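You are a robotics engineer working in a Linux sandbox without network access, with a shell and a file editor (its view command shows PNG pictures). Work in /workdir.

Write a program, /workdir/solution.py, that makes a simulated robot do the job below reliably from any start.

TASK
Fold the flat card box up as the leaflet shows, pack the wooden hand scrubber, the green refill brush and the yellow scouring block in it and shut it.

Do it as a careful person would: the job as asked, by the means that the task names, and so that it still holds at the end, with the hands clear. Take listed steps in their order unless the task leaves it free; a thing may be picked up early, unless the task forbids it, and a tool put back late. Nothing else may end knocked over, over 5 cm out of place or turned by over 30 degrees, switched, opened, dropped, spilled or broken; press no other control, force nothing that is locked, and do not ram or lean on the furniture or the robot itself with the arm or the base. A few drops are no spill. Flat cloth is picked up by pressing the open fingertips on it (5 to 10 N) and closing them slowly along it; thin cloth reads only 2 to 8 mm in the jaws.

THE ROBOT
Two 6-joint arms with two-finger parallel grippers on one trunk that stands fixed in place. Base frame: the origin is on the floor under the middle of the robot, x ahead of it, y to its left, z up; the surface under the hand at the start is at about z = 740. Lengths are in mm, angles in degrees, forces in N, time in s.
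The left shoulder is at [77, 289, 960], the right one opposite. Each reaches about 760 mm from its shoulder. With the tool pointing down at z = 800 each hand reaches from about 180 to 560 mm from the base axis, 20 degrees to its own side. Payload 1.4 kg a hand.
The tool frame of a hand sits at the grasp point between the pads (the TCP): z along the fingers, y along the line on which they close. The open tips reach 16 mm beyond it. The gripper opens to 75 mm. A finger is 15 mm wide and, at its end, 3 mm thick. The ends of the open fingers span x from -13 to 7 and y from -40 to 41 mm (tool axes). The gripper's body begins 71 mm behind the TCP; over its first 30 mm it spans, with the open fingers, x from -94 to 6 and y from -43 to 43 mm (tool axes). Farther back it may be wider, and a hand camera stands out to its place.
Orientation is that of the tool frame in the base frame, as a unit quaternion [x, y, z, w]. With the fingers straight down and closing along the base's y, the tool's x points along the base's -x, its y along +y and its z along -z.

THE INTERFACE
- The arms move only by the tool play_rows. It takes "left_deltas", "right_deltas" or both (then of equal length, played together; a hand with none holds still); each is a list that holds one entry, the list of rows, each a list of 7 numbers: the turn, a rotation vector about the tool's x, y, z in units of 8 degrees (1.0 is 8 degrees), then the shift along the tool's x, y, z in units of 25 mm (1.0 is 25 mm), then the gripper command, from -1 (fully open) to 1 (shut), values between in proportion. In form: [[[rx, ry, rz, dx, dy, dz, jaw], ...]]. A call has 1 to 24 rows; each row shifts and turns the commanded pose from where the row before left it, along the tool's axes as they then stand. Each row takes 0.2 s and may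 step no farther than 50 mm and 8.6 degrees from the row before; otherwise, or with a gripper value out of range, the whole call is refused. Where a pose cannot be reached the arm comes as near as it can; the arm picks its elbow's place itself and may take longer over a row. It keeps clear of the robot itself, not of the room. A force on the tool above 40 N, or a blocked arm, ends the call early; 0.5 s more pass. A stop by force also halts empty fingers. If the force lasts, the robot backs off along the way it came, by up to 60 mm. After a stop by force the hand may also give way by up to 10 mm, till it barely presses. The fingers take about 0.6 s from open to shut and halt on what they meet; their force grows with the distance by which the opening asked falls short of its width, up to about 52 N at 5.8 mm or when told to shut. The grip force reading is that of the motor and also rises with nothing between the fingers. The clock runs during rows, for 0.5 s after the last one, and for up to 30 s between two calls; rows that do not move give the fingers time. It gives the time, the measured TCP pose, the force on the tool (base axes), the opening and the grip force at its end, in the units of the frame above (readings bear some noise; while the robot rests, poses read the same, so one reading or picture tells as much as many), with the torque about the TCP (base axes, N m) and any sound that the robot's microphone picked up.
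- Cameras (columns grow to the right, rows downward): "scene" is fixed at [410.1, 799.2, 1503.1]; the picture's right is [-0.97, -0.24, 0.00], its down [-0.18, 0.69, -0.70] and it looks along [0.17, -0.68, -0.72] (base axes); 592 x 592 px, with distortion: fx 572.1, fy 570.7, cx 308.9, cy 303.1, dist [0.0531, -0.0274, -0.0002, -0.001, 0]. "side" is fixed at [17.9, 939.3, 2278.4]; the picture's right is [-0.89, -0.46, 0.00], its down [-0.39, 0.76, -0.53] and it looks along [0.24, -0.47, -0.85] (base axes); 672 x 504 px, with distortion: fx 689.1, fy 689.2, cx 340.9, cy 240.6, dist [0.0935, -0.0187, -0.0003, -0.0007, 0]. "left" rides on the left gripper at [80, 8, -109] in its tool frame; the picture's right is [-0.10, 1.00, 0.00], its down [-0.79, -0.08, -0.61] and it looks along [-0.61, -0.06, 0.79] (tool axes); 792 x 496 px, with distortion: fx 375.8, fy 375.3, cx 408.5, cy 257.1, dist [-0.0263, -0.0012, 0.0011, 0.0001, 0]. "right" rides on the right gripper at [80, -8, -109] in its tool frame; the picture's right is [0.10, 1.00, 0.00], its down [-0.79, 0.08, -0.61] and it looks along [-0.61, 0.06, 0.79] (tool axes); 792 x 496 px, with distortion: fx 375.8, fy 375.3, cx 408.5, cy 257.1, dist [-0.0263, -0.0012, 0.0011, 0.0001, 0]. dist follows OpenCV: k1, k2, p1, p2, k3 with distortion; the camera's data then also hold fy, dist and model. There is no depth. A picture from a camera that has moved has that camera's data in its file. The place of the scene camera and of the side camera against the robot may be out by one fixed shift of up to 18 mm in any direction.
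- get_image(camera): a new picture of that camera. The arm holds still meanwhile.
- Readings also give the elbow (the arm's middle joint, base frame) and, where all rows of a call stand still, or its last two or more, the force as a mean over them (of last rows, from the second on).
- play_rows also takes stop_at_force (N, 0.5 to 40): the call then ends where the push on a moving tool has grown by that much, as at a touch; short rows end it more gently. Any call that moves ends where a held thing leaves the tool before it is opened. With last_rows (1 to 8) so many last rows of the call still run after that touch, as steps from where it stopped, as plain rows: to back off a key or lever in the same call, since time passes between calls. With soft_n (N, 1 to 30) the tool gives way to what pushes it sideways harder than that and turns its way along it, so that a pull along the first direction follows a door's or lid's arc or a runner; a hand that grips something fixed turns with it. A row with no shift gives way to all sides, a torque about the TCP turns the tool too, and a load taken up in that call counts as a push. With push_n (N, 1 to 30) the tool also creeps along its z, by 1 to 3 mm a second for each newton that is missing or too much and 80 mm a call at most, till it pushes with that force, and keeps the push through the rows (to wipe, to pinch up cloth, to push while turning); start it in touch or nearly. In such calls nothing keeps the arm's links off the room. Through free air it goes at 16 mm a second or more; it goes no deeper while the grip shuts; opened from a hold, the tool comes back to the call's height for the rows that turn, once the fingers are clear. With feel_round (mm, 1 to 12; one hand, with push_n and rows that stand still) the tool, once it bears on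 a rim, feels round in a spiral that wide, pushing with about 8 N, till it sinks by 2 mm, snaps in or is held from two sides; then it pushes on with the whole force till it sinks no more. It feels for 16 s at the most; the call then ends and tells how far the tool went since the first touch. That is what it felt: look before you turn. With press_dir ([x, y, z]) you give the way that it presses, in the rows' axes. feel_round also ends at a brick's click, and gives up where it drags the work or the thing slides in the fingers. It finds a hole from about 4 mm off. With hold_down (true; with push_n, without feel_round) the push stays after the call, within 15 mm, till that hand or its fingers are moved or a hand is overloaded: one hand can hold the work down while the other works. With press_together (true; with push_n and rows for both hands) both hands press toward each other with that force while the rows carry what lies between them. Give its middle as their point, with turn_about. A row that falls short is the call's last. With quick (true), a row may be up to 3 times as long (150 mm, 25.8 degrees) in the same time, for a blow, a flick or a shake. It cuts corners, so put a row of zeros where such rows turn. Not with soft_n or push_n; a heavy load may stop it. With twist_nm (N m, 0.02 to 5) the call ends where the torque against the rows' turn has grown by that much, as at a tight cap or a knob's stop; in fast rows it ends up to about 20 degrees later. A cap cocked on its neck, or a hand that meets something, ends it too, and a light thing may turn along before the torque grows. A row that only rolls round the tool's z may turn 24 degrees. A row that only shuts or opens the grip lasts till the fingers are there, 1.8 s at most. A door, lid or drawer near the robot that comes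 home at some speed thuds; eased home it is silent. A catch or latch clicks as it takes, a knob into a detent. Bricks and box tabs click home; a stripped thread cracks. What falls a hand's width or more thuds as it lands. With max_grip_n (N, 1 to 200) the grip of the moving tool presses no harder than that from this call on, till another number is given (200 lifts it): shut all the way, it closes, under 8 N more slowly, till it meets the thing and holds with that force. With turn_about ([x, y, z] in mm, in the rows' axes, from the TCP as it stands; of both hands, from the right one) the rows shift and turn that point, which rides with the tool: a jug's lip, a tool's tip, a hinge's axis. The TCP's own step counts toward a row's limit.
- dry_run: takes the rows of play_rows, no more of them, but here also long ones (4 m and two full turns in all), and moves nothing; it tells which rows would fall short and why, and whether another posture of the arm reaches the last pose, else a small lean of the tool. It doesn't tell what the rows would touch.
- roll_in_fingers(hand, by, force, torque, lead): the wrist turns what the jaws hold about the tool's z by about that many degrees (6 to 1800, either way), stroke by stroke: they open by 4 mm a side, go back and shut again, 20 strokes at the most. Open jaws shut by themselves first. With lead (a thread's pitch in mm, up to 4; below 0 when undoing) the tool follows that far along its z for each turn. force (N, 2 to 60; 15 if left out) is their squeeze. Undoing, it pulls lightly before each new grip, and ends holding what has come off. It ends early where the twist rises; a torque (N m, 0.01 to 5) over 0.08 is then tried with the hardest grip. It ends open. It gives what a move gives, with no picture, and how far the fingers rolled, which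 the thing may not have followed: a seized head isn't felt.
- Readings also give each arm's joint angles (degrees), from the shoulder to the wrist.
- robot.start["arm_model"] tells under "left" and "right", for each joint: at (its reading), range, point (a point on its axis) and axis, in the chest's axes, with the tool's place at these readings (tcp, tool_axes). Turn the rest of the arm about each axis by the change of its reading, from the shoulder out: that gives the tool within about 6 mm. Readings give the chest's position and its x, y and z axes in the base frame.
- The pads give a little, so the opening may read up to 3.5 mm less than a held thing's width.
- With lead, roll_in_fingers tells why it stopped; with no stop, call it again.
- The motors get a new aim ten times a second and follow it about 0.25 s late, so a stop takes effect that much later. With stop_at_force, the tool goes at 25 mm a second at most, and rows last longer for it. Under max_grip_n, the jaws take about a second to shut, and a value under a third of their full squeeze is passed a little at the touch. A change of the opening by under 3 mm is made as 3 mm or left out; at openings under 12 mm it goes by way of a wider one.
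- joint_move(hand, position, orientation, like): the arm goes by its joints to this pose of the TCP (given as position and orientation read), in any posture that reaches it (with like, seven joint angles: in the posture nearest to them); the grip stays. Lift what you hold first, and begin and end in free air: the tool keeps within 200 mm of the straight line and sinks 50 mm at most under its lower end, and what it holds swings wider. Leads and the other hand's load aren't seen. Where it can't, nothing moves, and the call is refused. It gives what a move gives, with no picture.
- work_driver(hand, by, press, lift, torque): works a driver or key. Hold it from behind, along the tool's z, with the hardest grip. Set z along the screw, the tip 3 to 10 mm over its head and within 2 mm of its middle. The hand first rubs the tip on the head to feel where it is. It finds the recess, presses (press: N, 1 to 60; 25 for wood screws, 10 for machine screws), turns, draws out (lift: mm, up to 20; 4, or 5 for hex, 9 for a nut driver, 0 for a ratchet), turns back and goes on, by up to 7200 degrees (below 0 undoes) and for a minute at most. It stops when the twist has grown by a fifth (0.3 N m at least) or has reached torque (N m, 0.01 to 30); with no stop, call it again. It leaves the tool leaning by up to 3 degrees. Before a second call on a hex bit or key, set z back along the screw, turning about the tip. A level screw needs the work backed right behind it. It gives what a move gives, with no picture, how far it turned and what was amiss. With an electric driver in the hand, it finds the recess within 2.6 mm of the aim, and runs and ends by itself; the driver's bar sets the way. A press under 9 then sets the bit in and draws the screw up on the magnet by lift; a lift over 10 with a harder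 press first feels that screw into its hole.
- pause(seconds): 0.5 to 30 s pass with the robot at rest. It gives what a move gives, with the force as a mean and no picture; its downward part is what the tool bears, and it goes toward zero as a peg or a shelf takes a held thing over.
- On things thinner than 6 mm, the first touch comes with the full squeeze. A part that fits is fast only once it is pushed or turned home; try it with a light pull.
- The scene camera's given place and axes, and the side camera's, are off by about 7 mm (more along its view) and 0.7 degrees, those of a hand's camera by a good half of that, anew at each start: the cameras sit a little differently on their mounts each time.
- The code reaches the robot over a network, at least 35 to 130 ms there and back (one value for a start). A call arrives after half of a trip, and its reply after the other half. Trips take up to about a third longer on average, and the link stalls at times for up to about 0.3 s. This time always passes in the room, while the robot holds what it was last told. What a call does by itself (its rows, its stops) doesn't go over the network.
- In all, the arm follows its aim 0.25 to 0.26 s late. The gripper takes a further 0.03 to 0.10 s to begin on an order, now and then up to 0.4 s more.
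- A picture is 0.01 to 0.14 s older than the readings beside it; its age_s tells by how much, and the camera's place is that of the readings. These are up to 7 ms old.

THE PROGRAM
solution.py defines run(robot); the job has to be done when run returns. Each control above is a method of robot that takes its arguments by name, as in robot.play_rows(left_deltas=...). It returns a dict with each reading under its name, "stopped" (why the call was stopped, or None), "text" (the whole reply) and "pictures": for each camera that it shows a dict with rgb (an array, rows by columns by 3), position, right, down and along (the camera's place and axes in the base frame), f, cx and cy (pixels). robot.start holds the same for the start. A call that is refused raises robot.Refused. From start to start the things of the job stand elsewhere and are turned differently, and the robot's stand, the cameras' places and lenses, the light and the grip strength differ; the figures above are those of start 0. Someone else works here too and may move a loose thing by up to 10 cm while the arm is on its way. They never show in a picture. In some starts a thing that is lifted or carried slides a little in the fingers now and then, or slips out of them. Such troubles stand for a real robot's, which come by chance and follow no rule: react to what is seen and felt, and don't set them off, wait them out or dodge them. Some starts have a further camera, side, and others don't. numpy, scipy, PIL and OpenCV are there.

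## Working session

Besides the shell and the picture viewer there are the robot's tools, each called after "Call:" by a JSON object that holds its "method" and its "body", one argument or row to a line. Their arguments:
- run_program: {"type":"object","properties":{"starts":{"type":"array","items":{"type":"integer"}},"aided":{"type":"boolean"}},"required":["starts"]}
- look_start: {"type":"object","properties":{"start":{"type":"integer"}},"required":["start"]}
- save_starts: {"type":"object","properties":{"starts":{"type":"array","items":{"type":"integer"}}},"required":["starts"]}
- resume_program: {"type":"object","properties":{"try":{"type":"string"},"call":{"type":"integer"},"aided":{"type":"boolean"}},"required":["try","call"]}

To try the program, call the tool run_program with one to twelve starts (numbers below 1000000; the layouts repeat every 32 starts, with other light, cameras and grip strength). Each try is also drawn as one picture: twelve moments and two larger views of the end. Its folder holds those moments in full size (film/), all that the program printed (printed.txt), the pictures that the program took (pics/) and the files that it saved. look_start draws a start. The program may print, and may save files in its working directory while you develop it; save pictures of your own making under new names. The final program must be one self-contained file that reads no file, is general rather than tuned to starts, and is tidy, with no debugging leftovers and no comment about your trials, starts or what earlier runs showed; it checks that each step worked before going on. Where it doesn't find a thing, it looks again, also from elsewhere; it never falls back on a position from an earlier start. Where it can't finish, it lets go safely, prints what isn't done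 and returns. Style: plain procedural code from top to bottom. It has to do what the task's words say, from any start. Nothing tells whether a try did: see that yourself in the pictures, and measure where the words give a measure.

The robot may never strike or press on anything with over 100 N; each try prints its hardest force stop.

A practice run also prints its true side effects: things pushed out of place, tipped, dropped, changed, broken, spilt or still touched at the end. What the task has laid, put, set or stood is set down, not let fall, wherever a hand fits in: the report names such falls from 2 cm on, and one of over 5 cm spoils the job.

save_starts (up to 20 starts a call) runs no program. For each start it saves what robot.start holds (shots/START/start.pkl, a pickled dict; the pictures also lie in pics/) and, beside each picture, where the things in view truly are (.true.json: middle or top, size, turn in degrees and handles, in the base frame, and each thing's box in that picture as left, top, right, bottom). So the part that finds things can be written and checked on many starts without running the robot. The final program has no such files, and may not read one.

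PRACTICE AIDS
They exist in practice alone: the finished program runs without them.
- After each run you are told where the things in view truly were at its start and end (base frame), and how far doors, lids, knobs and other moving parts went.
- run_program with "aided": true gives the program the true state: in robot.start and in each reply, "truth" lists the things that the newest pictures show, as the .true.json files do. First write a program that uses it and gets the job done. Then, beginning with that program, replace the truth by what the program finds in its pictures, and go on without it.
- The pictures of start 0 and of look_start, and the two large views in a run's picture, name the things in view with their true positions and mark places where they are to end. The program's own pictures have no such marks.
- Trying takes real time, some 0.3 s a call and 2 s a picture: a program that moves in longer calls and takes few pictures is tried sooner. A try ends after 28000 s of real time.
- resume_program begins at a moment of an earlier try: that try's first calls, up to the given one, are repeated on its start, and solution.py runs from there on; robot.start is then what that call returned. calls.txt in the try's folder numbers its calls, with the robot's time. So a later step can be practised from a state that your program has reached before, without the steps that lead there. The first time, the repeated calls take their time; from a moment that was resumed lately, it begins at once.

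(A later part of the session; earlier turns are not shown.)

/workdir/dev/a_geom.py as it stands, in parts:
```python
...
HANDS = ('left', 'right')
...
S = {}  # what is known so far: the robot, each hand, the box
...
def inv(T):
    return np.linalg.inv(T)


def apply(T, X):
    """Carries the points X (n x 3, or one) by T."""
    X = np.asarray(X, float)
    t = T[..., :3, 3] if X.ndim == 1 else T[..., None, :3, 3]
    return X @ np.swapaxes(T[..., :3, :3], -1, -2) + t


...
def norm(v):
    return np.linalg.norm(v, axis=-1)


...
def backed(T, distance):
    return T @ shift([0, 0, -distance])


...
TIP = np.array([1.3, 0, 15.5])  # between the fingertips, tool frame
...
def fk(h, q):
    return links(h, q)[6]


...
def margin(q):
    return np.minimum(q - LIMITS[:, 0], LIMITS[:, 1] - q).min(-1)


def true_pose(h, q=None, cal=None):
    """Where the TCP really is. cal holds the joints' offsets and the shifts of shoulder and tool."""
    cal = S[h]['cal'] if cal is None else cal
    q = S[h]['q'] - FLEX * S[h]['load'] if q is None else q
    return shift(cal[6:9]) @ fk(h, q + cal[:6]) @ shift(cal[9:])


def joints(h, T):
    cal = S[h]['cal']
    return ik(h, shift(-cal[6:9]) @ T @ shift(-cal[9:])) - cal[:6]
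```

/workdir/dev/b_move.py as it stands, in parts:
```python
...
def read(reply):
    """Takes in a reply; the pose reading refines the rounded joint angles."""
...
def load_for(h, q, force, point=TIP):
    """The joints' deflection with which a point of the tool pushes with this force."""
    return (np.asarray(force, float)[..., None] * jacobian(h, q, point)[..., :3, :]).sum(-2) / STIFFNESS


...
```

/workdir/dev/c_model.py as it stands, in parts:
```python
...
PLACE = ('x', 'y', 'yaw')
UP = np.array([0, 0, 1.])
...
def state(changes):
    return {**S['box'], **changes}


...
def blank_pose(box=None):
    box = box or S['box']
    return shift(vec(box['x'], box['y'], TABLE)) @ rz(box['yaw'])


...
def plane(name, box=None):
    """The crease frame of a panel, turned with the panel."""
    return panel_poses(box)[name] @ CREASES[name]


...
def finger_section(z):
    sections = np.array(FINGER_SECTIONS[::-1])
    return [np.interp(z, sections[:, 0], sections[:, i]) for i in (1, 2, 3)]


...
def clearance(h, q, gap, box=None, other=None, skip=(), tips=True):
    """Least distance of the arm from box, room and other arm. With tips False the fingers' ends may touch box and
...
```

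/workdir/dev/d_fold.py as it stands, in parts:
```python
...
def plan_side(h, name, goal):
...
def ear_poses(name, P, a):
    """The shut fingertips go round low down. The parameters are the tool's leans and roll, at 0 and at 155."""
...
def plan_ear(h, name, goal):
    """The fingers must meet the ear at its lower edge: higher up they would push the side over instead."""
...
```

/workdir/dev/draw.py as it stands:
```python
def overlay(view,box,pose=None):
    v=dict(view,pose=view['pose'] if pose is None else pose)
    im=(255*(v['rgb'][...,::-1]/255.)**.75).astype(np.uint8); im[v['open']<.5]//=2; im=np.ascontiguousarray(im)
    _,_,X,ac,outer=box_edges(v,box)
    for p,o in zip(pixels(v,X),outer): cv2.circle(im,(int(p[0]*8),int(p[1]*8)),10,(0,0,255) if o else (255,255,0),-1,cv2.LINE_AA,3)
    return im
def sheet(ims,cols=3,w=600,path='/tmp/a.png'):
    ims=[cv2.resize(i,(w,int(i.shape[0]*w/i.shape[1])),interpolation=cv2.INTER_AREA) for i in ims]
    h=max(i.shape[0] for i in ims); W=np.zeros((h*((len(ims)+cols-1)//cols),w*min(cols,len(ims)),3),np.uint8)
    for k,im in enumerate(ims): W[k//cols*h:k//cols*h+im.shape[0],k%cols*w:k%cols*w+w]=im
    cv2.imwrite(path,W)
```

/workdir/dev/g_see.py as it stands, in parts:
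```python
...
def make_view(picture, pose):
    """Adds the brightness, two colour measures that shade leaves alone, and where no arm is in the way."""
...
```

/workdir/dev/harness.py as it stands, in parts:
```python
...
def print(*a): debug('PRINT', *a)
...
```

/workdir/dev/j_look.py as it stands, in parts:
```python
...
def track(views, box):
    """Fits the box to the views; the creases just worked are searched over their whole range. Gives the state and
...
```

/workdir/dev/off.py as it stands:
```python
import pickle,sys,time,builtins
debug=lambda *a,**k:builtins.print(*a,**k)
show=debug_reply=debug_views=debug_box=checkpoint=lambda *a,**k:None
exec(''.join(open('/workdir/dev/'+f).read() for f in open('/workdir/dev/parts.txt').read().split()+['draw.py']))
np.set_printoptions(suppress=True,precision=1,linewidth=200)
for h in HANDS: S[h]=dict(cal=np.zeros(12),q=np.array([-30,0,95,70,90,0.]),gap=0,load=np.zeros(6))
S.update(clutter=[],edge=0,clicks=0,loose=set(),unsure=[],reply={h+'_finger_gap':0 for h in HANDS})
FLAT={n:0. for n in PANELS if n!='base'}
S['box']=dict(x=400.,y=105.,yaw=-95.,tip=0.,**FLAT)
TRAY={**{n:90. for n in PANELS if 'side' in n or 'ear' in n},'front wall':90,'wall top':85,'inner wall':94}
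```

```bash
cd /workdir; cut -c1-260 runs/054_start1/log.txt | grep -v 'cal view' | head -150
```

```text
blank 345 [393, 61, -10]
cal [-0.1 -0.3  1.1 -0.5 -0.1 -0.4  0.9  0.6  1.4 -0.6 -0.6  0.2] [-0.1  0.1  0.6 -0.2  0.2  0.  -0.9 -0.6  1.3 -0.1  0.   0.7] 13 [1.2 0.9 1.2 0.8 0.9 2.  0.7 1.6 1.4 0.9 0.8 1.8 2.7]
spot yellow scouring block 0 0
spot yellow scouring block 0.53 [ 388.6 -243.6]
spot yellow scouring block 0.61 [ 314.8 -261.8]
spot yellow scouring block 0.98 [ 296.6 -263.8]
spot green refill brush 0.93 [ 379.6 -249.3]
spot wooden hand scrubber 0.81 [ 463. -236.]
CHECKPOINT 0 102.9 real 105 cpu 19
  in place right side -5.46
  place [470.  130.  -10.5] -0.4
  drag left [92.8 59.5 -0. ] [ 0.1 39.9 -1.7] -0.0
  #1 glance left 49/56 at 376 70 -11 err [-6.   0.1 -0.6]
  #2 look 0.70 at 457 114 -9 err [-5.3 -0.  -0.1] 
== left side 151 left [array([ 8.4,  1.5,  0.6, -2. , 33.4])] -0.39
  #3 glance right 115/127 at 458 113 -9 err [-4.3 -1.4 -0.5]
    holds tip [ -1.1 -58.7   3.2] F [ 4. -2. 26.]
  #4 glance left 74/90 at 459 115 -9 err [-2.3  0.5 -0.2]
    table tip [-153.7    3.3    0.4] F [ 1.  0. 11.]
    bears tip [-154.7    5.3   -0.7] F [-17.   2.   7.]
    pried err [-2.7  0.5 -0.1] LS=19 tip [-163.7    2.1   39.6] F [ 3.  1. -1.]
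    table tip [-151.6   -0.7    3.4] F [-1.  2. 10.]
    bears tip [-134.1    1.8   11.3] F [-4. -0. -3.]
 [14 3.0N r38] [35 2.5N r42] [48 2.7N r42] [58 3.2N r41] [67 3.8N r40] [82 3.9N r40] [100 3.8N r41] [119 3.3N r42] [137 2.5N r43] [149 5.2N r43] [149 6.1N r43]    over err [-2.7  0.3 -0. ] LS=147 LF=-28 LB=-28 tip [-60.8   1.1  26.7] F [-4.  2. 11.]
  #7 look 0.69 at 456 117 -9 err [-6.4  2.3  0.1] LS=45(84) LF=0(-12) LB=0(-12)
== left side 151 left [array([ 7.6,  0.7, -0.9, -1.9, 34.6])] -0.47
  #8 glance right 86/100 at 457 115 -9 err [-6.1 -0.5 -0.3]
    holds tip [  6.  -56.    6.1] F [ 0. -5. 27.]
  #9 glance left 46/56 at 469 107 -10 err [ 6.4 -8.3 -0.7]
PRINT the box has moved
  #10 look 0.70 at 458 117 -9 err [-4.7  1.4  0.1] LS=47(84) LF=0(-12) LB=0(-12)
== left side 151 right [array([ 8.3, -0.5,  0.6,  1.3, 38. ])] -0.49
  #11 glance left 54/79 at 457 116 -9 err [-5.5  0.9 -0.5]
    holds tip [10.8 57.4  5.4] F [ 0.  4. 26.]
  ODD None None ['right hand out of reach, approached as far as the arm can: row 19 (row 19: the arm would meet the other arm; short by 22.0 mm and 4.0 degrees)']
PRINT the right arm was held up
  ODD None None ['right hand out of reach, approached as far as the arm can: row 1 (row 1: the arm would meet the other arm; short by 15.0 mm and 1.0 degrees)']
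PRINT the right arm was held up
  #12 look 0.74 at 460 115 -9 err [-2.7  0.2 -0. ] LS=49(74) LF=0(-12) LB=0(-12)
== left side 151 left [array([ 8. ,  0.3, -1. ,  0.1, 36.1])] -0.47
  #13 glance right 94/107 at 458 114 -9 err [-4.7 -1.2 -0.3]
    holds tip [  2.4 -58.6   5.6] F [ 4. -2. 27.]
  #14 glance left 39/54 at 464 108 -10 err [ 2.  -6.6 -1.1]
 [27 3.0N r44] [43 0.6N r40] [58 0.0N r41] [78 0.2N r43] [90 0.9N r39] [107 1.5N r42] [124 1.3N r40] [139 3.7N r39] [146 7.4N r38] [151 7.5N r38]    over err [ 2.2 -6.9 -1.2] LS=156 LF=-61 LB=-61 tip [-63.6  -0.5  21.5] F [-7. -1.  8.]
  #16 look 0.75 at 457 118 -9 err [-5.6  1.7  0.2] LS=52(91) LF=0(-29) LB=0(-29)
== left side 151 left [array([ 8.2,  0.5, -1. ,  0.2, 36.3])] -0.46
  #17 glance right 79/89 at 457 115 -9 err [-6.  -0.6 -0.2]
    holds tip [  5.3 -57.    6.1] F [ 4. -2. 25.]
  #18 glance left 42/56 at 462 113 -9 err [-0.1 -3.2 -0.3]
 [31 3.0N r44] [50 0.8N r41] [67 0.1N r41] [84 0.3N r41] [100 0.9N r41] [114 1.8N r37] [131 0.4N r39] [147 2.5N r38] [149 3.9N r38]    over err [ 0.3 -3.3 -0.4] LS=152 LF=-50 LB=-50 tip [-65.1   1.1  22.1] F [-7.  1.  8.]
  #20 look 0.67 at 458 118 -9 err [-4.8  1.4  0.2] LS=92 LF=-28 LB=-27
  in place right side -18.22
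  place [405 100 -95] -0.44
  route [457.6 117.7  -9. ] [405 100 -95] [ 0.5 -1.  -0.7] [70. 71. 57. 67. 68. 66. 65. 68. 65. 65. 63. 69.]
  carry left left side [30.  -0.1  0.2  0.5] 4 -0.0
  #21 glance left 70/79 at 459 116 -9 err [-3.4 -0.7 -0.3]
 [0N 1.9] [1N 1.9] [1N 1.9] [2N 2.2] [2N 1.9] [2N 2.2] [2N 1.9] [2N 1.9]    led tip [-93.4   2.2  32.1] F [0. 5. 3.]
  #22 look 0.75 at 409 97 -94 err [-3.2  0.4  0.1] LS=90 LF=-28 LB=-29
== right side 151 right [array([ 7.9, -0.1, -0.1,  0.3, 38. ])] -0.42
  #23 glance left 70/89 at 409 97 -95 err [-3.3 -0.1 -0.2]
    holds tip [ -4.9 -49.2   4.5] F [-6. -5. 26.]
  #24 glance right 85/102 at 409 95 -95 err [-3.2 -0.8 -0.3]
    table tip [154.5   1.7  -0.9] F [-1.  1.  8.]
    bears tip [151.1  -0.8  -1.3] F [16. -7.  2.]
    pried err [-3.6 -1.  -0.4] RS=9 tip [168.4   0.6  33.4] F [-4.  5. -2.]
    table tip [157.    1.7   0.1] F [ 4. -3.  8.]
    bears tip [143.6  -1.1   1.7] F [ 5. -4.  1.]
 [4 3.0N r47] [20 3.1N r45] [29 4.1N r44] [49 4.4N r42] [66 4.5N r41] [86 4.3N r41] [105 3.9N r41] [125 3.1N r41] [139 4.5N r41] [143 6.9N r41] [145 8.7N r41] [147 10.0N r42] [148 10.7N r42] [149 11.3N r42]    over err [-3.9 -0.5 -0.4] RS=148 RF=-34 RB=-34 tip
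  #27 look 0.67 at 410 97 -94 err [-3.7  1.1  0. ] LS=91 RS=85(88) LF=-28 RF=-16 LB=-29 RB=-15
CHECKPOINT 1 603.5 real 815 cpu 51
== left back ear 160 left [array([  2.4,  31.1,  40.2,   4.2, -11.7, -26.5])] -0.42
  #28 glance right 93/96 at 411 98 -94 err [-2.4  2.3 -0.1]
    holds tip [42.8 -1.5  3.9] F [ 2. -3. 25.]
  #29 glance left 68/84 at 412 98 -95 err [-1.4  2.6 -0.1]
 [-14 0.2N] [21 0.7N] [56 0.6N] [90 1.2N] [125 0.5N] [160 0.5N]    over err [-1.4  2.6 -0.1] LS=83 RS=88 LB=158 tip [-74.8  30.4   4.6] F [ 3.  7. -2.]
  #31 look 0.68 at 411 96 -94 err [-2.7 -0.1 -0. ] LS=81 RS=85(88) LF=-28 RF=-16 LB=90(87) RB=-15
== right back ear 160 right [array([ -5. , -42. , -24.4,  -0.7,  -6.9,  81.8])] -0.72
  #32 glance left 38/95 at 411 96 -95 err [-3.1  0.1 -0.4]
    holds tip [-27.1 -64.6   1.2] F [-1. -1. 25.]
  #33 glance right 56/79 at 411 94 -94 err [-3.4 -1.   0.2]
 [-2 0.3N] [30 0.6N] [63 0.6N] [95 0.9N] [128 0.6N] [160 0.4N]    over err [-3.4 -1.   0.2] RS=77 LB=87 RB=166 tip [77.1 29.9  3.9] F [-3.  3. -1.]
  #35 look 0.82 at 412 95 -94 err [-3.2 -0.2  0.1] LS=80 RS=77 LF=-28 RF=-16 LB=89 RB=92
  in place left front ear -1.14
  place [405 100 -95] -1.25
  place [ 405  100 -111] -0.7
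  route [412.1  94.6 -94.2] [ 405  100 -111] [ 0.5 -1.  -0.7] [66. 70. 70. 69. 68. 65. 63. 61. 58. 56. 54. 53.]
  carry right right side [30.  -0.2 -0.1 -0.5] 2 -0.0
  #36 glance right 74/101 at 411 96 -94 err [-3.8  0.6  0.2]
 [0N 1.9] [0N 1.9]    led tip [103.    0.1  30.3] F [-4.  3.  0.]
  #37 look 0.78 at 407 100 -112 err [-2.5  0.1 -0.5] LS=81 RS=74 LF=-28 RF=-16 LB=89(87) RB=93
== left front ear 160 left [array([  3.7,  38.8, 117.7, -25. , -15.4, -65.9])] -0.7
  #38 glance right 75/81 at 407 103 -112 err [-2.2  2.5 -0.4]
    holds tip [25.9 99.3  5.2] F [ 2. -2. 25.]
  #39 glance left 29/45 at 406 102 -111 err [-3.6  2.1  0.9]
 [-13 0.0N] [21 0.2N] [56 0.6N] [91 0.5N] [125 2.3N]PRINT the left hand is far off its path
  #40 look 0.74 at 407 102 -112 err [-3.4  1.2 -0.1] LS=76 RS=74 LF=74 RF=-16 LB=88 RB=93(90)
  in place right front ear -2.0
  place [405 100 -95] -1.77
  place [ 405  100 -111] -2.07
  place [405 100 -79] -0.72
  route [ 406.9  102.4 -111.9] [405 100 -79] [ 0.5 -1.  -0.7] [56. 59. 62. 66. 69. 69. 70. 65. 62. 60. 55. 55.]
  carry right right side [30.  -0.2 -0.1 -0.5] 2 -0.0
  #41 glance right 84/102 at 407 103 -112 err [-3.3  1.3 -0. ]
 [0N 1.9] [0N 1.9]    led tip [104.1  -1.4  30.7] F [ 2. -5.  2.]
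  #42 look 0.80 at 406 99 -79 err [-3.2 -1.2 -0.3] LS=76 RS=73 LF=74 RF=-16 LB=90(86) RB=93(90)
== right front ear 160 right [array([  0.4, -43.9, -44.7, -36.7,  11.7,   1.6])] -0.98
  #43 glance left 62/73 at 409 99 -79 err [-0.1 -1.1 -0.2]
    holds tip [-23.4 115.5   4.5] F [-1. -0. 27.]
  #44 glance right 111/124 at 406 101 -79 err [-3.5  1.3 -0.4]
 [-3 0.8N] [29 0.7N] [62 0.9N] [95 3.2N] [127 5.2N] [160 3.9N]    over err [-4.6  2.  -0.9] RS=66 RF=172 LB=86 RB=90 tip [ 89.  -31.1   6.2] F [ 2. -4.  4.]
  #46 look 0.79 at 407 98 -78 err [-3.4 -1.5 -0.1] LS=76 RS=71 LF=74 RF=72(96) LB=90(86) RB=92
CHECKPOINT 2 930.6 real 1238 cpu 93
```

```bash
cd /workdir; cut -c1-220 runs/054_start8/log.txt | grep -v 'cal view' | grep -E '==|look|place|PRINT|ODD|CHECK|carry|TRAVEL' | head -150
```

```text
CHECKPOINT 0 112.5 real 109 cpu 19
== left side 151 left [array([  9. , -10.3,  -0.1,   6.7,  25.3])] -0.76
  ODD None stopped in row 10 (right hand): the arm was blocked; the commanded pose is now the measured one []
PRINT the right arm was held up
  #2 look 0.75 at 406 289 -151 err [-9.9 -1.9  0.6] 
  in place left side -1.09
  place [ 470.   289.2 -150.9] -0.78
  #4 look 0.69 at 464 290 -151 err [-10.2  -3.2   0.8] 
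== right side 151 right [array([ 12.6, -15. ,  -0.4,  25. ,  38.7])] -0.85
  #9 look 0.76 at 467 294 -149 err [-10.3  -1.4   0.8] RS=87 RF=-8 RB=-7
  in place left side -6.27
  place [405 120 -95] -0.32
  carry left right side [30.   0.3  0.1 -0.4] 4 -0.0
  ODD None None ["left hand out of reach, approached as far as the arm can: row 1 (row 1: the arm can't take that pose from this posture; short by 0.0 mm and 3.0 degree"]
PRINT the left arm was held up
  #11 look 0.73 at 411 124 -95 err [-9.  -2.9  0.5] RS=82(85) RF=-8 RB=-7
== left side 151 left [array([ 8. ,  0. ,  0.5, -0.3, 38.1])] -0.34
  #16 look 0.79 at 413 125 -95 err [-8.7 -2.8  0.6] LS=88 RS=82(85) LF=-12 RF=-8 LB=-12 RB=-7
CHECKPOINT 1 445.9 real 537 cpu 42
== left back ear 160 left [array([ -2.2,  37.3,  56.9,   6.6,  -9.4, -72.8])] -0.4
  #20 look 0.79 at 413 126 -95 err [-8.8 -2.4  0.3] LS=73 RS=82(85) LF=-12 RF=-8 LB=87 RB=-7
  in place right front ear -0.95
  place [405 120 -95] -0.87
  place [ 405  120 -111] -0.87
  place [385 120 -79] -1.46
  place [ 385  160 -103] -0.87
  place [365 120 -95] -0.73
  carry left right side [30.   0.1  0.  -0.5] 2 -0.0
  #22 look 0.82 at 369 124 -95 err [-10.2  -2.4   0.4] LS=72 RS=79 LF=-12 RF=-8 LB=87 RB=-7
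== right back ear 160 right [array([ -4.7, -42.5, -16.4,   6. , -15. ,  81.7])] -0.71
  #26 look 0.76 at 369 123 -95 err [-10.2  -3.1   0.8] LS=72 RS=76 LF=-12 RF=-8 LB=86 RB=89
  in place left front ear -2.07
  place [405 120 -95] -1.29
  place [ 405  120 -111] -0.97
  place [385 120 -79] -1.97
  place [ 385  160 -103] -1.04
  place [365 120 -95] -1.46
  place [385 180 -87] -1.23
  place [ 405  200 -111] -0.65
  carry left left side [30.  -0.1  0.2  0.5] 2 -0.0
  #28 look 0.81 at 404 199 -111 err [-8.9 -2.1  0.3] LS=72 RS=73 LF=-12 RF=-8 LB=88 RB=91
== left front ear 160 left [array([ -0.5,  45. ,  36.1, -39.5,   0.9, -12.9])] -0.65
  #32 look 0.77 at 405 198 -111 err [-8.6 -2.4  0.3] LS=71 RS=73 LF=91 RF=-8 LB=87 RB=90
  in place right front ear -2.25
  place [405 120 -95] -1.89
  place [ 405  120 -111] -2.3
  place [385 120 -79] -2.29
  place [ 385  160 -103] -2.75
  place [365 120 -95] -2.42
  place [385 180 -87] -1.5
  place [ 405  200 -111] -2.16
  place [ 385  160 -119] -3.48
  place [ 425  160 -119] -2.1
  place [345 120 -79] -2.16
  carry left right side [30.  0. -0. -0.] 4 -0.0
  #34 look 0.78 at 388 182 -87 err [-9.4 -2.   0.5] LS=70 RS=71 LF=91 RF=-8 LB=88(85) RB=91
PRINT the right front ear is out of reach
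  #35 look 0.75 at 389 181 -87 err [-8.7 -2.3  0.4] LS=70 RS=70 LF=91 RF=-8 LB=88 RB=91
  in place right front ear -2.03
  place [405 120 -95] -2.12
  place [ 405  120 -111] -2.52
  place [385 120 -79] -2.25
  place [ 385  160 -103] -2.46
  place [365 120 -95] -2.54
  place [385 180 -87] -2.07
  place [ 405  200 -111] -2.39
  place [ 385  160 -119] -3.91
  place [ 425  160 -119] -2.21
  place [345 120 -79] -2.61
PRINT the right front ear is out of reach
  #36 look 0.79 at 389 182 -87 err [-9.1 -1.4  0.4] LS=71 RS=70 LF=91 RF=-8 LB=87 RB=90
  in place right front ear -2.04
  place [405 120 -95] -2.15
  place [ 405  120 -111] -2.5
  place [385 120 -79] -2.07
  place [ 385  160 -103] -2.57
  place [365 120 -95] -2.6
  place [385 180 -87] -2.06
  place [ 405  200 -111] -2.17
  place [ 385  160 -119] -3.71
  place [ 425  160 -119] -2.19
  place [345 120 -79] -2.64
PRINT the right front ear is out of reach
  #37 look 0.79 at 388 183 -87 err [-9.9 -0.8  0.5] LS=71 RS=71 LF=91 RF=-8 LB=87 RB=91
  in place right front ear -2.12
  place [405 120 -95] -1.89
  place [ 405  120 -111] -2.54
  place [385 120 -79] -2.6
  place [ 385  160 -103] -2.11
  place [365 120 -95] -2.53
  place [385 180 -87] -2.06
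  place [ 405  200 -111] -2.39
  place [ 385  160 -119] -3.33
  place [ 425  160 -119] -2.18
  place [345 120 -79] -2.34
  carry right right side [30.  -0.2 -0.1 -0.5] 4 -0.0
  #39 look 0.76 at 404 116 -95 err [-9.1 -3.6  0.6] LS=70 RS=70 LF=91 RF=-8 LB=86 RB=90
PRINT the right front ear is out of reach
  #40 look 0.75 at 404 116 -95 err [-9.  -3.2  0.9] LS=69 RS=70 LF=91 RF=-8 LB=87 RB=89
  in place right front ear -2.0
  place [405 120 -95] -1.9
  place [ 405  120 -111] -2.49
  place [385 120 -79] -2.25
  place [ 385  160 -103] -2.48
  place [365 120 -95] -2.54
  place [385 180 -87] -2.05
  place [ 405  200 -111] -2.39
  place [ 385  160 -119] -3.62
  place [ 425  160 -119] -2.2
  place [345 120 -79] -2.61
  carry right right side [30.   0.  -0.1 -0.3] 2 -0.0
  #42 look 0.72 at 405 117 -95 err [-9.  -3.9  0.5] LS=70 RS=70 LF=91 RF=-8 LB=87 RB=90
PRINT the right front ear is out of reach
  #43 look 0.78 at 405 119 -95 err [-9.  -2.   0.7] LS=70 RS=70 LF=91 RF=-8 LB=87 RB=88
  in place right front ear -2.2
  place [405 120 -95] -2.25
  place [ 405  120 -111] -2.53
  place [385 120 -79] -2.01
  place [ 385  160 -103] -2.56
  place [365 120 -95] -2.63
  place [385 180 -87] -2.03
  place [ 405  200 -111] -2.56
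  place [ 385  160 -119] -3.65
  place [ 425  160 -119] -2.36
  place [345 120 -79] -2.67
  carry right right side [30.   0.  -0.1 -0.3] 4 -0.0
  #45 look 0.74 at 385 119 -79 err [-10.4  -3.3   0.5] LS=70 RS=69 LF=91 RF=-9 LB=86 RB=89
PRINT the right front ear is out of reach
  #46 look 0.74 at 387 119 -79 err [-8.7 -3.5  0.6] LS=69 RS=69 LF=91 RF=-9 LB=88 RB=90
  in place right front ear -2.15
  place [405 120 -95] -2.19
  place [ 405  120 -111] -2.57
  place [385 120 -79] -2.04
  place [ 385  160 -103] -2.04
  place [365 120 -95] -2.61
  place [385 180 -87] -2.11
  place [ 405  200 -111] -2.32
  place [ 385  160 -119] -3.7
  place [ 425  160 -119] -2.35
  place [345 120 -79] -2.08
  carry right right side [30.  -0.2 -0.1 -0.5] 2 -0.0
  #48 look 0.74 at 385 119 -80 err [-10.1  -3.1   0.5] LS=70 RS=69 LF=91 RF=-9 LB=87 RB=90
PRINT the right front ear is out of reach
  #49 look 0.72 at 386 118 -80 err [-9.1 -3.4  0.5] LS=70 RS=69 LF=91 RF=-9 LB=88(85) RB=90
PRINT the right front ear could not be folded. Not done: folding the ears in, setting the sides upright, rolling the front wall, folding the back wall, folding the wings in, laying the tray down, folding the flap in, pac
```

```bash
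cd /workdir/dev; cat > ds.py <<'E'
exec(open('/workdir/dev/off.py').read())
import glob
SHORT = {'left side':'LS','right side':'RS','left front ear':'LF','right front ear':'RF','left back ear':'LB','right back ear':'RB','front wall':'FW','wall top':'WT','inner wall':'IW','back wall':'BW','lid':'LID','lid flap':'FL','left lid wing':'LW','right lid wing':'RW'}
def load(f):
    d=pickle.load(open(f,'rb')); S.update(d['S']); S['clutter']=[]
    S['reply']={h+'_finger_gap':S[h]['gap'] for h in HANDS}
    V=[]
    for v in d['views']:
        v=dict(v,rgb=cv2.imdecode(v['png'],1)); V.append(make_view(v,v['pose']))
    now={n:d['truth']['flat card box '+n]['now'] for n in SHORT if 'flat card box '+n in d['truth']}
    return V,now,d
E
cat > t8.py <<'E'
exec(open('/workdir/dev/ds.py').read())
ims=[]
for f in sys.argv[1:]:
    V,now,d=load('/workdir/runs/'+f+'.pkl')
    box,share=track(V,dict(S['box']))
    print(f,share,{SHORT[n]:(round(box[n]),round(now[n])) for n in now if abs(box[n])+abs(now[n])>2})
    ims+=[overlay(v,box) for v in V]
sheet(ims,2,792)
E
python3 t8.py 054_start1/v007 054_start12/v030
```

```text
054_start1/v007 0.6923076923076923 {'LS': (45, 84), 'LF': (0, -12), 'LB': (0, -12)}
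054_start12/v030 0.8990384615384616 {'LS': (78, 80), 'RS': (75, 72), 'LF': (102, 95), 'RF': (-24, 88), 'LB': (90, 88), 'RB': (89, 88)}
```

View /tmp/a.png

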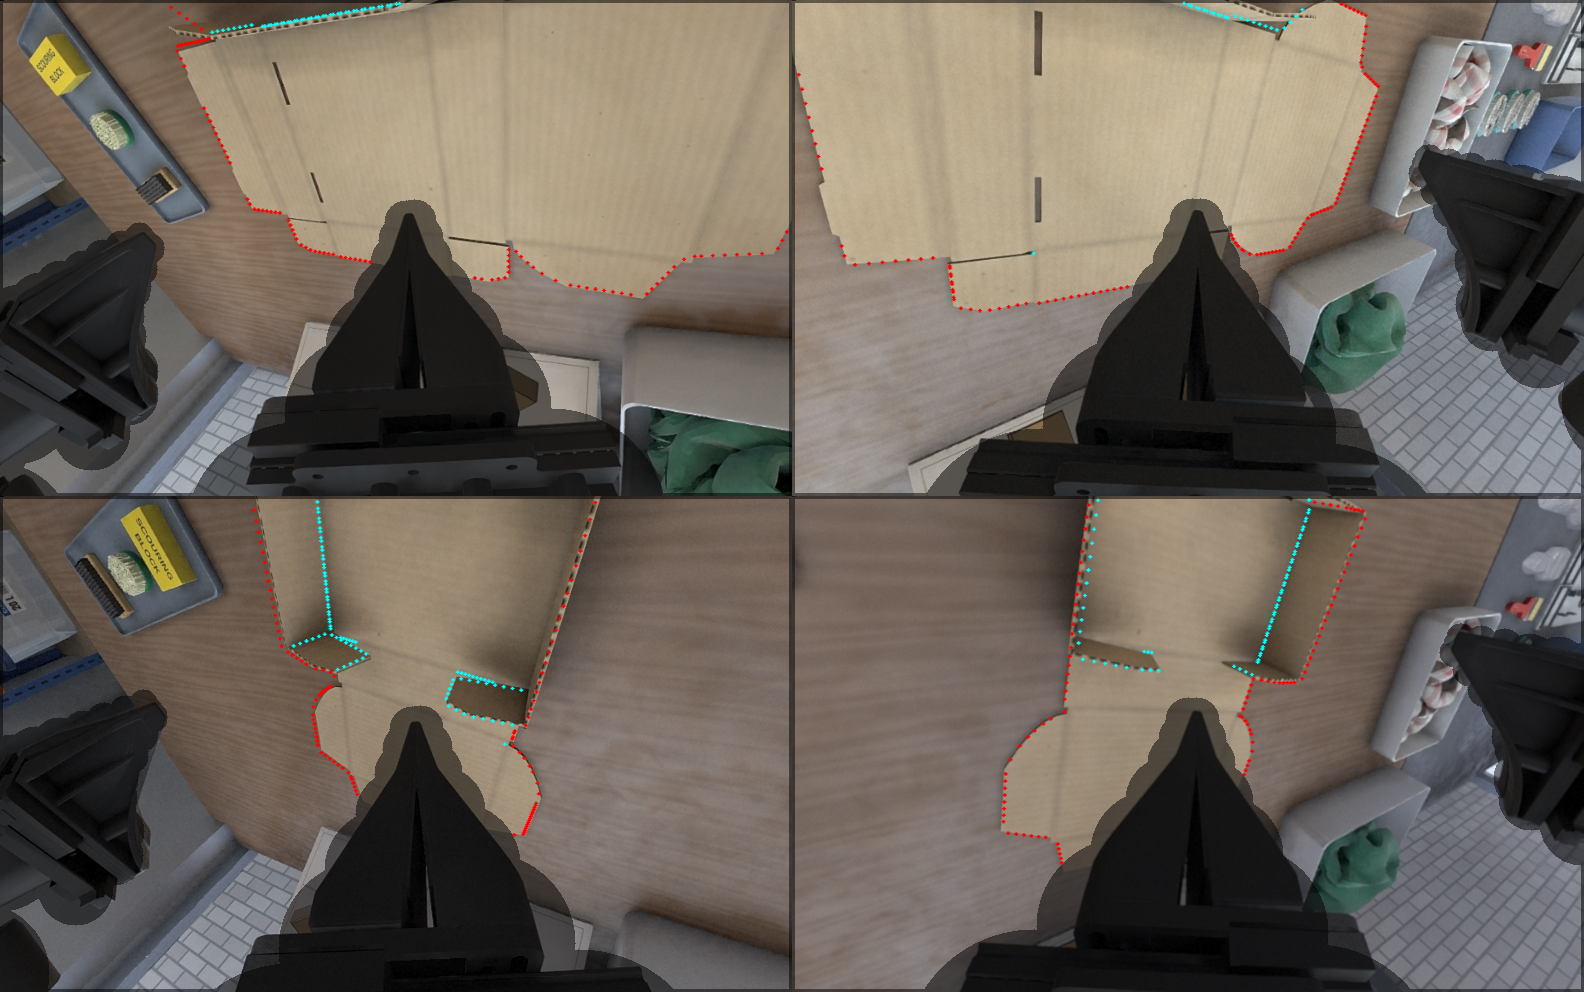

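```bash
cd /workdir; head -30 runs/054_start8/log.txt | cut -c1-300 | tail -14; grep -n -i -E 'block|force' runs/054_start8/calls.txt | head; sed -n 1,3p runs/054_start8/calls.txt | cut -c1-200; ls runs/054_start8 | head -20; ls runs/054_start8/film; grep -n -B3 -A3 "can't take" runs/054_start8/log.txt | cut -c1-300
```

```text
spot yellow scouring block 0 0
spot yellow scouring block 0.97 [362.8 -75.2]
spot green refill brush 0.91 [ 436.4 -114.4]
spot wooden hand scrubber 0.75 [ 492.6 -163.5]
spot wooden hand scrubber 0.95 [ 510.5 -157.3]
CHECKPOINT 0 112.5 real 109 cpu 19
== left side 151 left [array([  9. , -10.3,  -0.1,   6.7,  25.3])] -0.76
  #1 glance right 55/71 at 405 329 -137 err [-6.8  0.3  0.8]
  ODD None stopped in row 10 (right hand): the arm was blocked; the commanded pose is now the measured one []
PRINT the right arm was held up
  #2 look 0.75 at 406 289 -151 err [-9.9 -1.9  0.6] 
  in place left side -1.09
  place [ 470.   289.2 -150.9] -0.78
  drag left [63.8  0.  -0. ] [-0.3 39.9 84.2] -0.0
1 9.2 s play_rows
2 12.4 s play_rows
3 12.5 s get_image
calls.txt
ck_0.pkl
ck_1.pkl
film
film.png
log.txt
pics
printed.txt
s007_pried.png
s008_over.png
s014_pried.png
s015_over.png
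s019_over.png
s025_over.png
s031_over.png
solution.py
v001.pkl
v002.pkl
v003.pkl
v004.pkl
00_0s.png
01_47s.png
02_87s.png
03_111s.png
04_167s.png
05_245s.png
06_342s.png
07_471s.png
08_704s.png
09_829s.png
10_976s.png
11_1116s.png
47-  carry left right side [30.   0.3  0.1 -0.4] 4 -0.0
48-  #10 glance left 74/87 at 466 292 -149 err [-10.5  -3.9   0.4]
49- [1N 2.2] [1N 2.2] [1N 2.2] [1N 2.2] [1N 2.2] [1N 2.2] [1N 2.2]    led tip [98.8  2.1 33. ] F [-0. -1.  2.]
50:  ODD None None ["left hand out of reach, approached as far as the arm can: row 1 (row 1: the arm can't take that pose from this posture; short by 0.0 mm and 3.0 degree"]
51-PRINT the left arm was held up
52-  #11 look 0.73 at 411 124 -95 err [-9.  -2.9  0.5] RS=82(85) RF=-8 RB=-7
53-== left side 151 left [array([ 8. ,  0. ,  0.5, -0.3, 38.1])] -0.34
```

```bash
cd /workdir/dev; cat cl.py; python3 cl.py ../runs/054_start8/ck_0.pkl ../runs/054_start12/ck_0.pkl ../runs/054_start1/ck_0.pkl; python3 -c "
import cv2,numpy as np
a=cv2.imread('/tmp/a.png'); ims=[cv2.resize(cv2.imread('/workdir/shots/%d/pics/000_scene.png'%n),(520,520)) for n in (8,12,1)]
b=np.hstack(ims); a=cv2.resize(a,(b.shape[1],int(a.shape[0]*b.shape[1]/a.shape[1]))); cv2.imwrite('/tmp/a.png',np.vstack([a,b]))"
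```

```text
# cl.py ck.pkl ... : draws the clutter maps
exec(open('/workdir/dev/off.py').read())
ims=[]
for f in sys.argv[1:]:
    S.update(pickle.load(open(f,'rb')))
    a,b=[c[1]>0 for c in S['clutter']]
    im=np.zeros(a.shape+(3,),np.uint8); im[b]=(0,120,200); im[a]=(90,90,90); im[footprint(S['box'])]=(255,255,255); im[GRID[...,0]<S['edge']]//=2
    im=cv2.resize(im[::-1,::-1],None,fx=2,fy=2,interpolation=0); cv2.putText(im,f.split('/')[-2]+' edge %d'%S['edge'],(4,16),0,.55,(0,255,0),1); ims.append(im)
sheet(ims,3,542)
```

View /tmp/a.png

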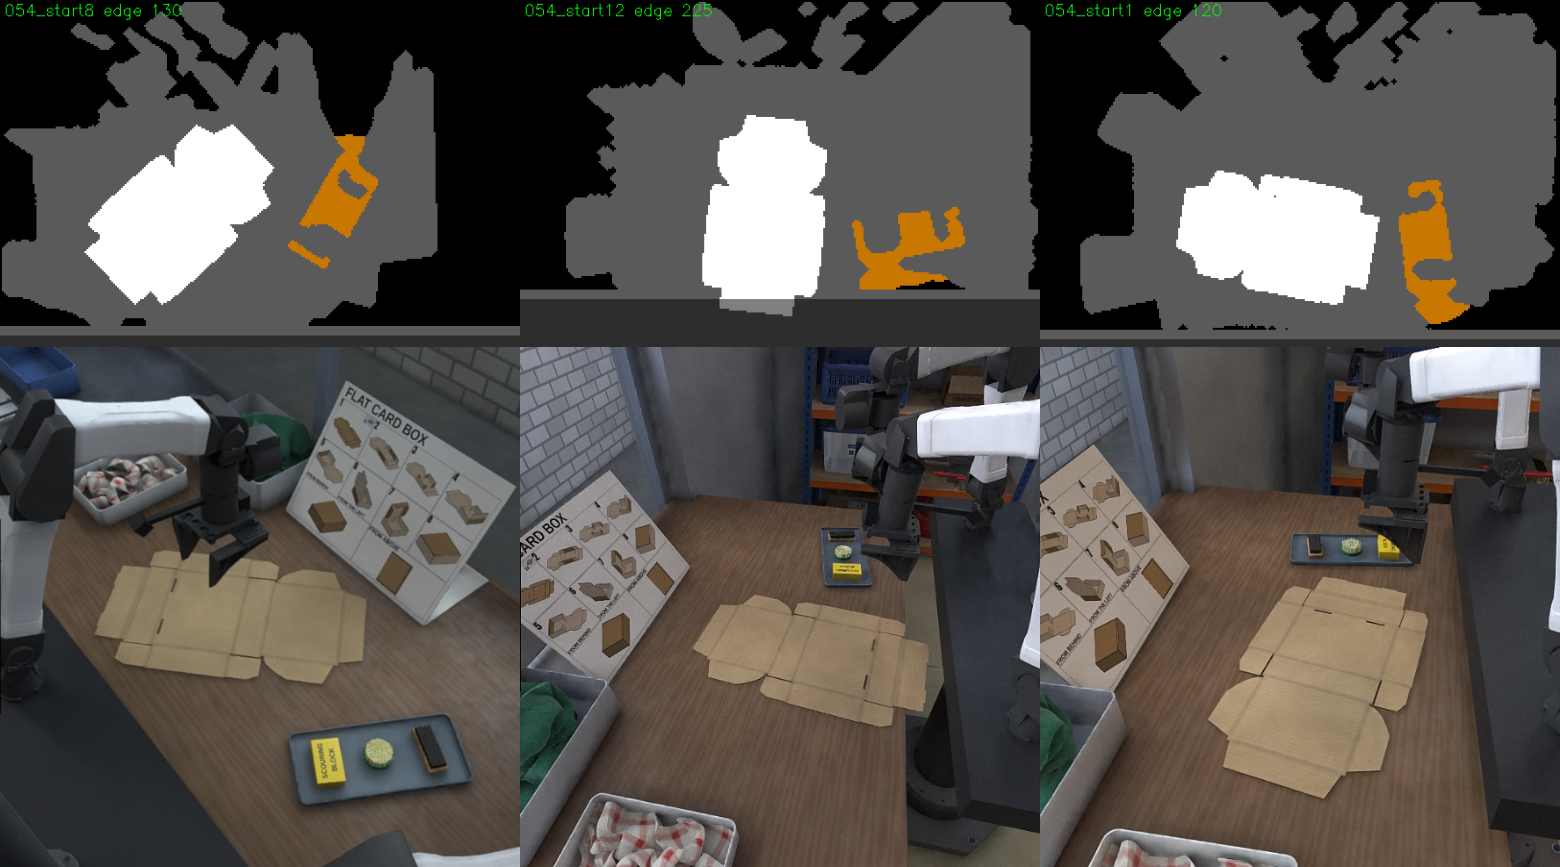

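```bash
cd /workdir/dev; cat > t8.py <<'E'
exec(open('/workdir/dev/off.py').read())
S.update(pickle.load(open('/workdir/runs/054_start8/ck_0.pkl','rb')))
v,h,P,spot=plan_side('left','left side',151)
T=blank_pose()@spot; q=joints('right',T); print(v,q,apply(T,TIP),apply(spot,TIP),T[:3,2], load_for('right',q,-20*UP), S['right']['cal'])
print(joints('right',backed(T,70)))
for ck in ('054_start8/ck_1','054_start12/ck_1'):
  S.update(pickle.load(open('/workdir/runs/%s.pkl'%ck,'rb')))
  S['box'].update({'left side':72,'right side':72,'left front ear':90,'left back ear':90,'right back ear':90})
  for place in ((405,100,-95),(440,100,-95),(480,100,-80),(405,100,-70),(440,60,-70),(440,140,-70),(440,100,-45),(400,100,-20),(440,100,-120)):
    S['box'].update(zip(PLACE,place)); o=''
    for h in HANDS:
        name='right front ear'; goal=160
        a = np.array([-30, 0, 30, 55, 110, goal - 5])
        v,_,P,spot=plan_ear(h,name,160)
        q=joints(h,ear_poses(name,P,a)); planes = plane(name, state({name: a}))
        x0, x1, thick = finger_section(-29)
        corners = [(x, y, -29) for x in (x0, x1) for y in (-thick, thick)]
        spare = -apply(inv(planes) @ ear_poses(name, P, a), corners)[..., 2].max(1)
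        o+=' | %s %.2f m%.0f c%.0f sp%.1f %s'%(h,v,margin(q).min(),clearance(h,q,0,None,None,[name],False).min(),np.maximum([4, 11, 10, 5, -8, -2] - spare, 0).max(),P.round())
    print(place,o)
E
OPENBLAS_NUM_THREADS=1 python3 t8.py; sed -n 55,80p ../runs/054_start8/calls.txt | tr '\n' ';'
```

```text
-0.7581473547262133 [  58.2   73.    63.8   -7.4   81.7 -104.4] [430.7 276.6 743. ] [15. 55.  3.] [ 0.3  0.7 -0.6] [ 0.   9.6  6.  23.9 -1.2  4. ] [ 0.1  0.2  0.4 -1.1  0.1  0.2 -7.9 -3.2  1.5  0.4  0.6  0.6]
[  57.    56.    88.4  -14.9   80.8 -105.2]
(405, 100, -95)  | left -2.34 m24 c6 sp11.8 [-17. -24. -80. -27.  24.  25.] | right -2.03 m20 c5 sp14.2 [ 12. -45. 144.  -5.   9. -28.]
(440, 100, -95)  | left -3.28 m25 c6 sp12.1 [-19. -23. -74.  -5.  16.  15.] | right -2.13 m24 c6 sp16.5 [  8. -45. 138.  -3.  -5. -16.]
(480, 100, -80)  | left -3.00 m20 c3 sp25.1 [-13. -10. -65.  -5.  14.  86.] | right -2.32 m12 c1 sp10.8 [ -5. -31. -33. -13.   9. -35.]
(405, 100, -70)  | left -4.04 m21 c-3 sp24.1 [ -4.  -8. -75.  12.   2. -38.] | right -2.26 m30 c-4 sp1.4 [  1. -45. -17. -37.   7. -27.]
(440, 60, -70)  | left -4.66 m17 c-3 sp29.8 [ -20.  -12. -133.   -9.    1.   73.] | right -2.23 m45 c2 sp9.5 [-13. -45. -14. -29.  -6.  41.]
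(440, 140, -70)  | left -3.80 m24 c-3 sp21.0 [-22. -22. -49.  -9.   9. -58.] | right -2.17 m29 c-3 sp2.5 [  4. -41. -15. -40.  -6. -34.]
(440, 100, -45)  | left -5.25 m11 c-3 sp35.8 [-12.   5. -52. -21.  -8.  36.] | right -2.47 m26 c-4 sp3.5 [ 16. -45.   8. -34. -11. -16.]
(400, 100, -20)  | left -5.20 m13 c-3 sp35.8 [ -9.  10. -13. -11.   1.   7.] | right -3.44 m16 c-3 sp17.0 [  9. -34.   2. -12. -17. -27.]
(440, 100, -120)  | left -2.04 m37 c7 sp12.6 [-18. -24. -84. -17.  36. -21.] | right -2.10 m42 c6 sp13.6 [  7. -45. 134. -40.  13. -52.]
(405, 100, -95)  | left -2.46 m23 c8 sp16.2 [-11. -18. -90.  -6.  12. -18.] | right -2.10 m22 c9 sp16.2 [ 13. -44. 143.  21. -15.  -5.]
(440, 100, -95)  | left -2.75 m20 c13 sp14.6 [-16. -20. -82.   4.  16. -41.] | right -1.31 m20 c6 sp8.5 [-14. -31. -54. -25.  16.  12.]
(480, 100, -80)  | left -2.35 m17 c5 sp22.5 [-27. -18. -55.  -8.   8. -43.] | right -1.05 m48 c5 sp5.2 [-14. -44. -22. -38.  -9.  10.]
(405, 100, -70)  | left -2.61 m18 c9 sp25.3 [ -5.  -6. -73.  -9.   8.  31.] | right -1.55 m50 c6 sp10.4 [  3. -31. -24. -40.   8.   3.]
(440, 60, -70)  | left -3.20 m13 c6 sp31.2 [-30.  -9. -50.  -1.   7.  32.] | right -1.96 m47 c5 sp14.5 [ -2. -27.   5. -40.  -6. -42.]
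(440, 140, -70)  | left -2.46 m21 c17 sp23.5 [-16. -15. -56. -12.   3.  88.] | right -0.92 m48 c5 sp4.2 [  1. -45. -14. -37. -14.   2.]
(440, 100, -45)  | left -3.79 m15 c7 sp37.3 [ -7.  14. -43.   3.  19. -18.] | right -0.54 m37 c6 sp0.0 [ 15. -45. -15. -33.  -3. -17.]
(400, 100, -20)  | left -3.74 m11 c7 sp36.9 [-8. 14. -6. -2. -4. 72.] | right -1.83 m18 c18 sp13.0 [ 15. -45.   2.  -8. -12.  99.]
(440, 100, -120)  | left -2.04 m38 c6 sp13.6 [-18. -19. -81. -13.  31.   8.] | right -1.92 m41 c5 sp14.0 [  6. -45. 135. -29.   8. -16.]
55 142.6 s play_rows;56 146.4 s play_rows;57 146.4 s get_image;58 146.5 s get_image;59 159.0 s play_rows;60 160.6 s play_rows;61 163.4 s play_rows;62 163.4 s get_image;63 165.5 s play_rows;64 166.5 s play_rows;65 167.4 s play_rows;66 168.5 s play_rows;67 169.4 s play_rows;68 171.0 s play_rows;69 172.9 s play_rows;70 175.7 s play_rows;71 178.7 s play_rows;72 179.8 s play_rows;73 181.2 s play_rows;74 183.2 s play_rows;75 188.3 s play_rows;76 193.6 s play_rows;77 194.6 s play_rows;78 197.8 s play_rows;79 197.8 s get_image;80 197.9 s get_image;
```

```bash
cd /workdir/dev; cat > t8.py <<'E'
exec(open('/workdir/dev/ds.py').read())
for f in sorted(glob.glob('/workdir/runs/054*/v*.pkl')):
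    d=pickle.load(open(f,'rb')); s=d['S']
    for h in HANDS:
        if 'holds' in s[h]:
            S.update(s)
            A,B=fk(h,s[h]['command']),fk(h,s[h]['q'])
            print(f[14:],h,'%.0f'%norm((A-B)[:3,3]),(s[h]['command']-s[h]['q']).round(),'lean %.0f'%np.degrees(np.arccos(-B[2,2])),'slid',(true_pose(h)-s[h]['holds'])[:2,3].round())
E
OPENBLAS_NUM_THREADS=1 python3 t8.py
```

```text
054_start1/v004.pkl right 164 [ 1.  9.  5. 12.  8. -3.] lean 39 slid [-5. -3.]
054_start1/v009.pkl right 155 [ 1.  9.  4. 10. 12. -4.] lean 46 slid [-2. -2.]
054_start1/v014.pkl right 157 [ 1.  9.  5.  8. 12. -3.] lean 42 slid [-5. -3.]
054_start1/v018.pkl right 165 [ 2.  9.  5. 11. 12. -4.] lean 47 slid [-3. -2.]
054_start1/v024.pkl left 85 [ 1.  6.  2.  6. -4.  2.] lean 27 slid [-4.  1.]
054_start1/v029.pkl right 140 [-0.  8.  4. 10.  4. -2.] lean 23 slid [-2. -2.]
054_start1/v033.pkl left 93 [0. 6. 3. 7. 1. 2.] lean 18 slid [-7.  4.]
054_start1/v039.pkl right 153 [ 0.  9.  4.  9.  9. -3.] lean 28 slid [-3. -1.]
054_start1/v044.pkl left 126 [ 0.  9.  4.  6.  8. -1.] lean 11 slid [-5.  3.]
054_start12/v002.pkl right 138 [ 0.  8.  4. 10.  7. -1.] lean 28 slid [-3. -2.]
054_start12/v007.pkl left 55 [1. 5. 1. 4. 2. 1.] lean 35 slid [0. 3.]
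054_start12/v012.pkl right 142 [ 0.  9.  4.  8.  7. -3.] lean 28 slid [-3.  0.]
054_start12/v016.pkl right 144 [-0.  8.  4. 12. -5.  2.] lean 18 slid [-5. -2.]
054_start12/v022.pkl left 75 [-0.  6.  3.  3. -7.  2.] lean 12 slid [-5.  2.]
054_start12/v028.pkl left 60 [-0.  7.  3. -5.  1. -1.] lean 8 slid [-2.  1.]
054_start12/v032.pkl left 67 [ 0.  7.  3. -2.  2. -1.] lean 12 slid [-1.  0.]
054_start12/v036.pkl left 65 [ 0.  7.  3. -3.  4. -2.] lean 15 slid [1. 0.]
054_start12/v040.pkl left 67 [ 0.  7.  3. -2.  3. -1.] lean 14 slid [-0.  0.]
054_start12/v044.pkl left 67 [ 0.  7.  3. -3.  3. -1.] lean 12 slid [-2.  3.]
054_start12/v048.pkl left 71 [ 0.  7.  4. -3.  3. -2.] lean 14 slid [-1.  2.]
054_start12/v052.pkl left 62 [ 0.  7.  3. -4.  4. -1.] lean 13 slid [-2.  2.]
054_start8/v006.pkl left 89 [ 1.  6.  4.  5.  1. -1.] lean 13 slid [-4.  1.]
054_start8/v013.pkl right 125 [ 1.  8.  4.  6.  2. -1.] lean 25 slid [-4. -4.]
054_start8/v018.pkl right 134 [ 0.  8.  5.  8. -2.  2.] lean 17 slid [-5. -5.]
054_start8/v024.pkl left 71 [0. 5. 3. 4. 2. 2.] lean 19 slid [-6.  2.]
054_start8/v030.pkl right 173 [ 0. 10.  5. 13. -3.  3.] lean 21 slid [-5. -3.]
```

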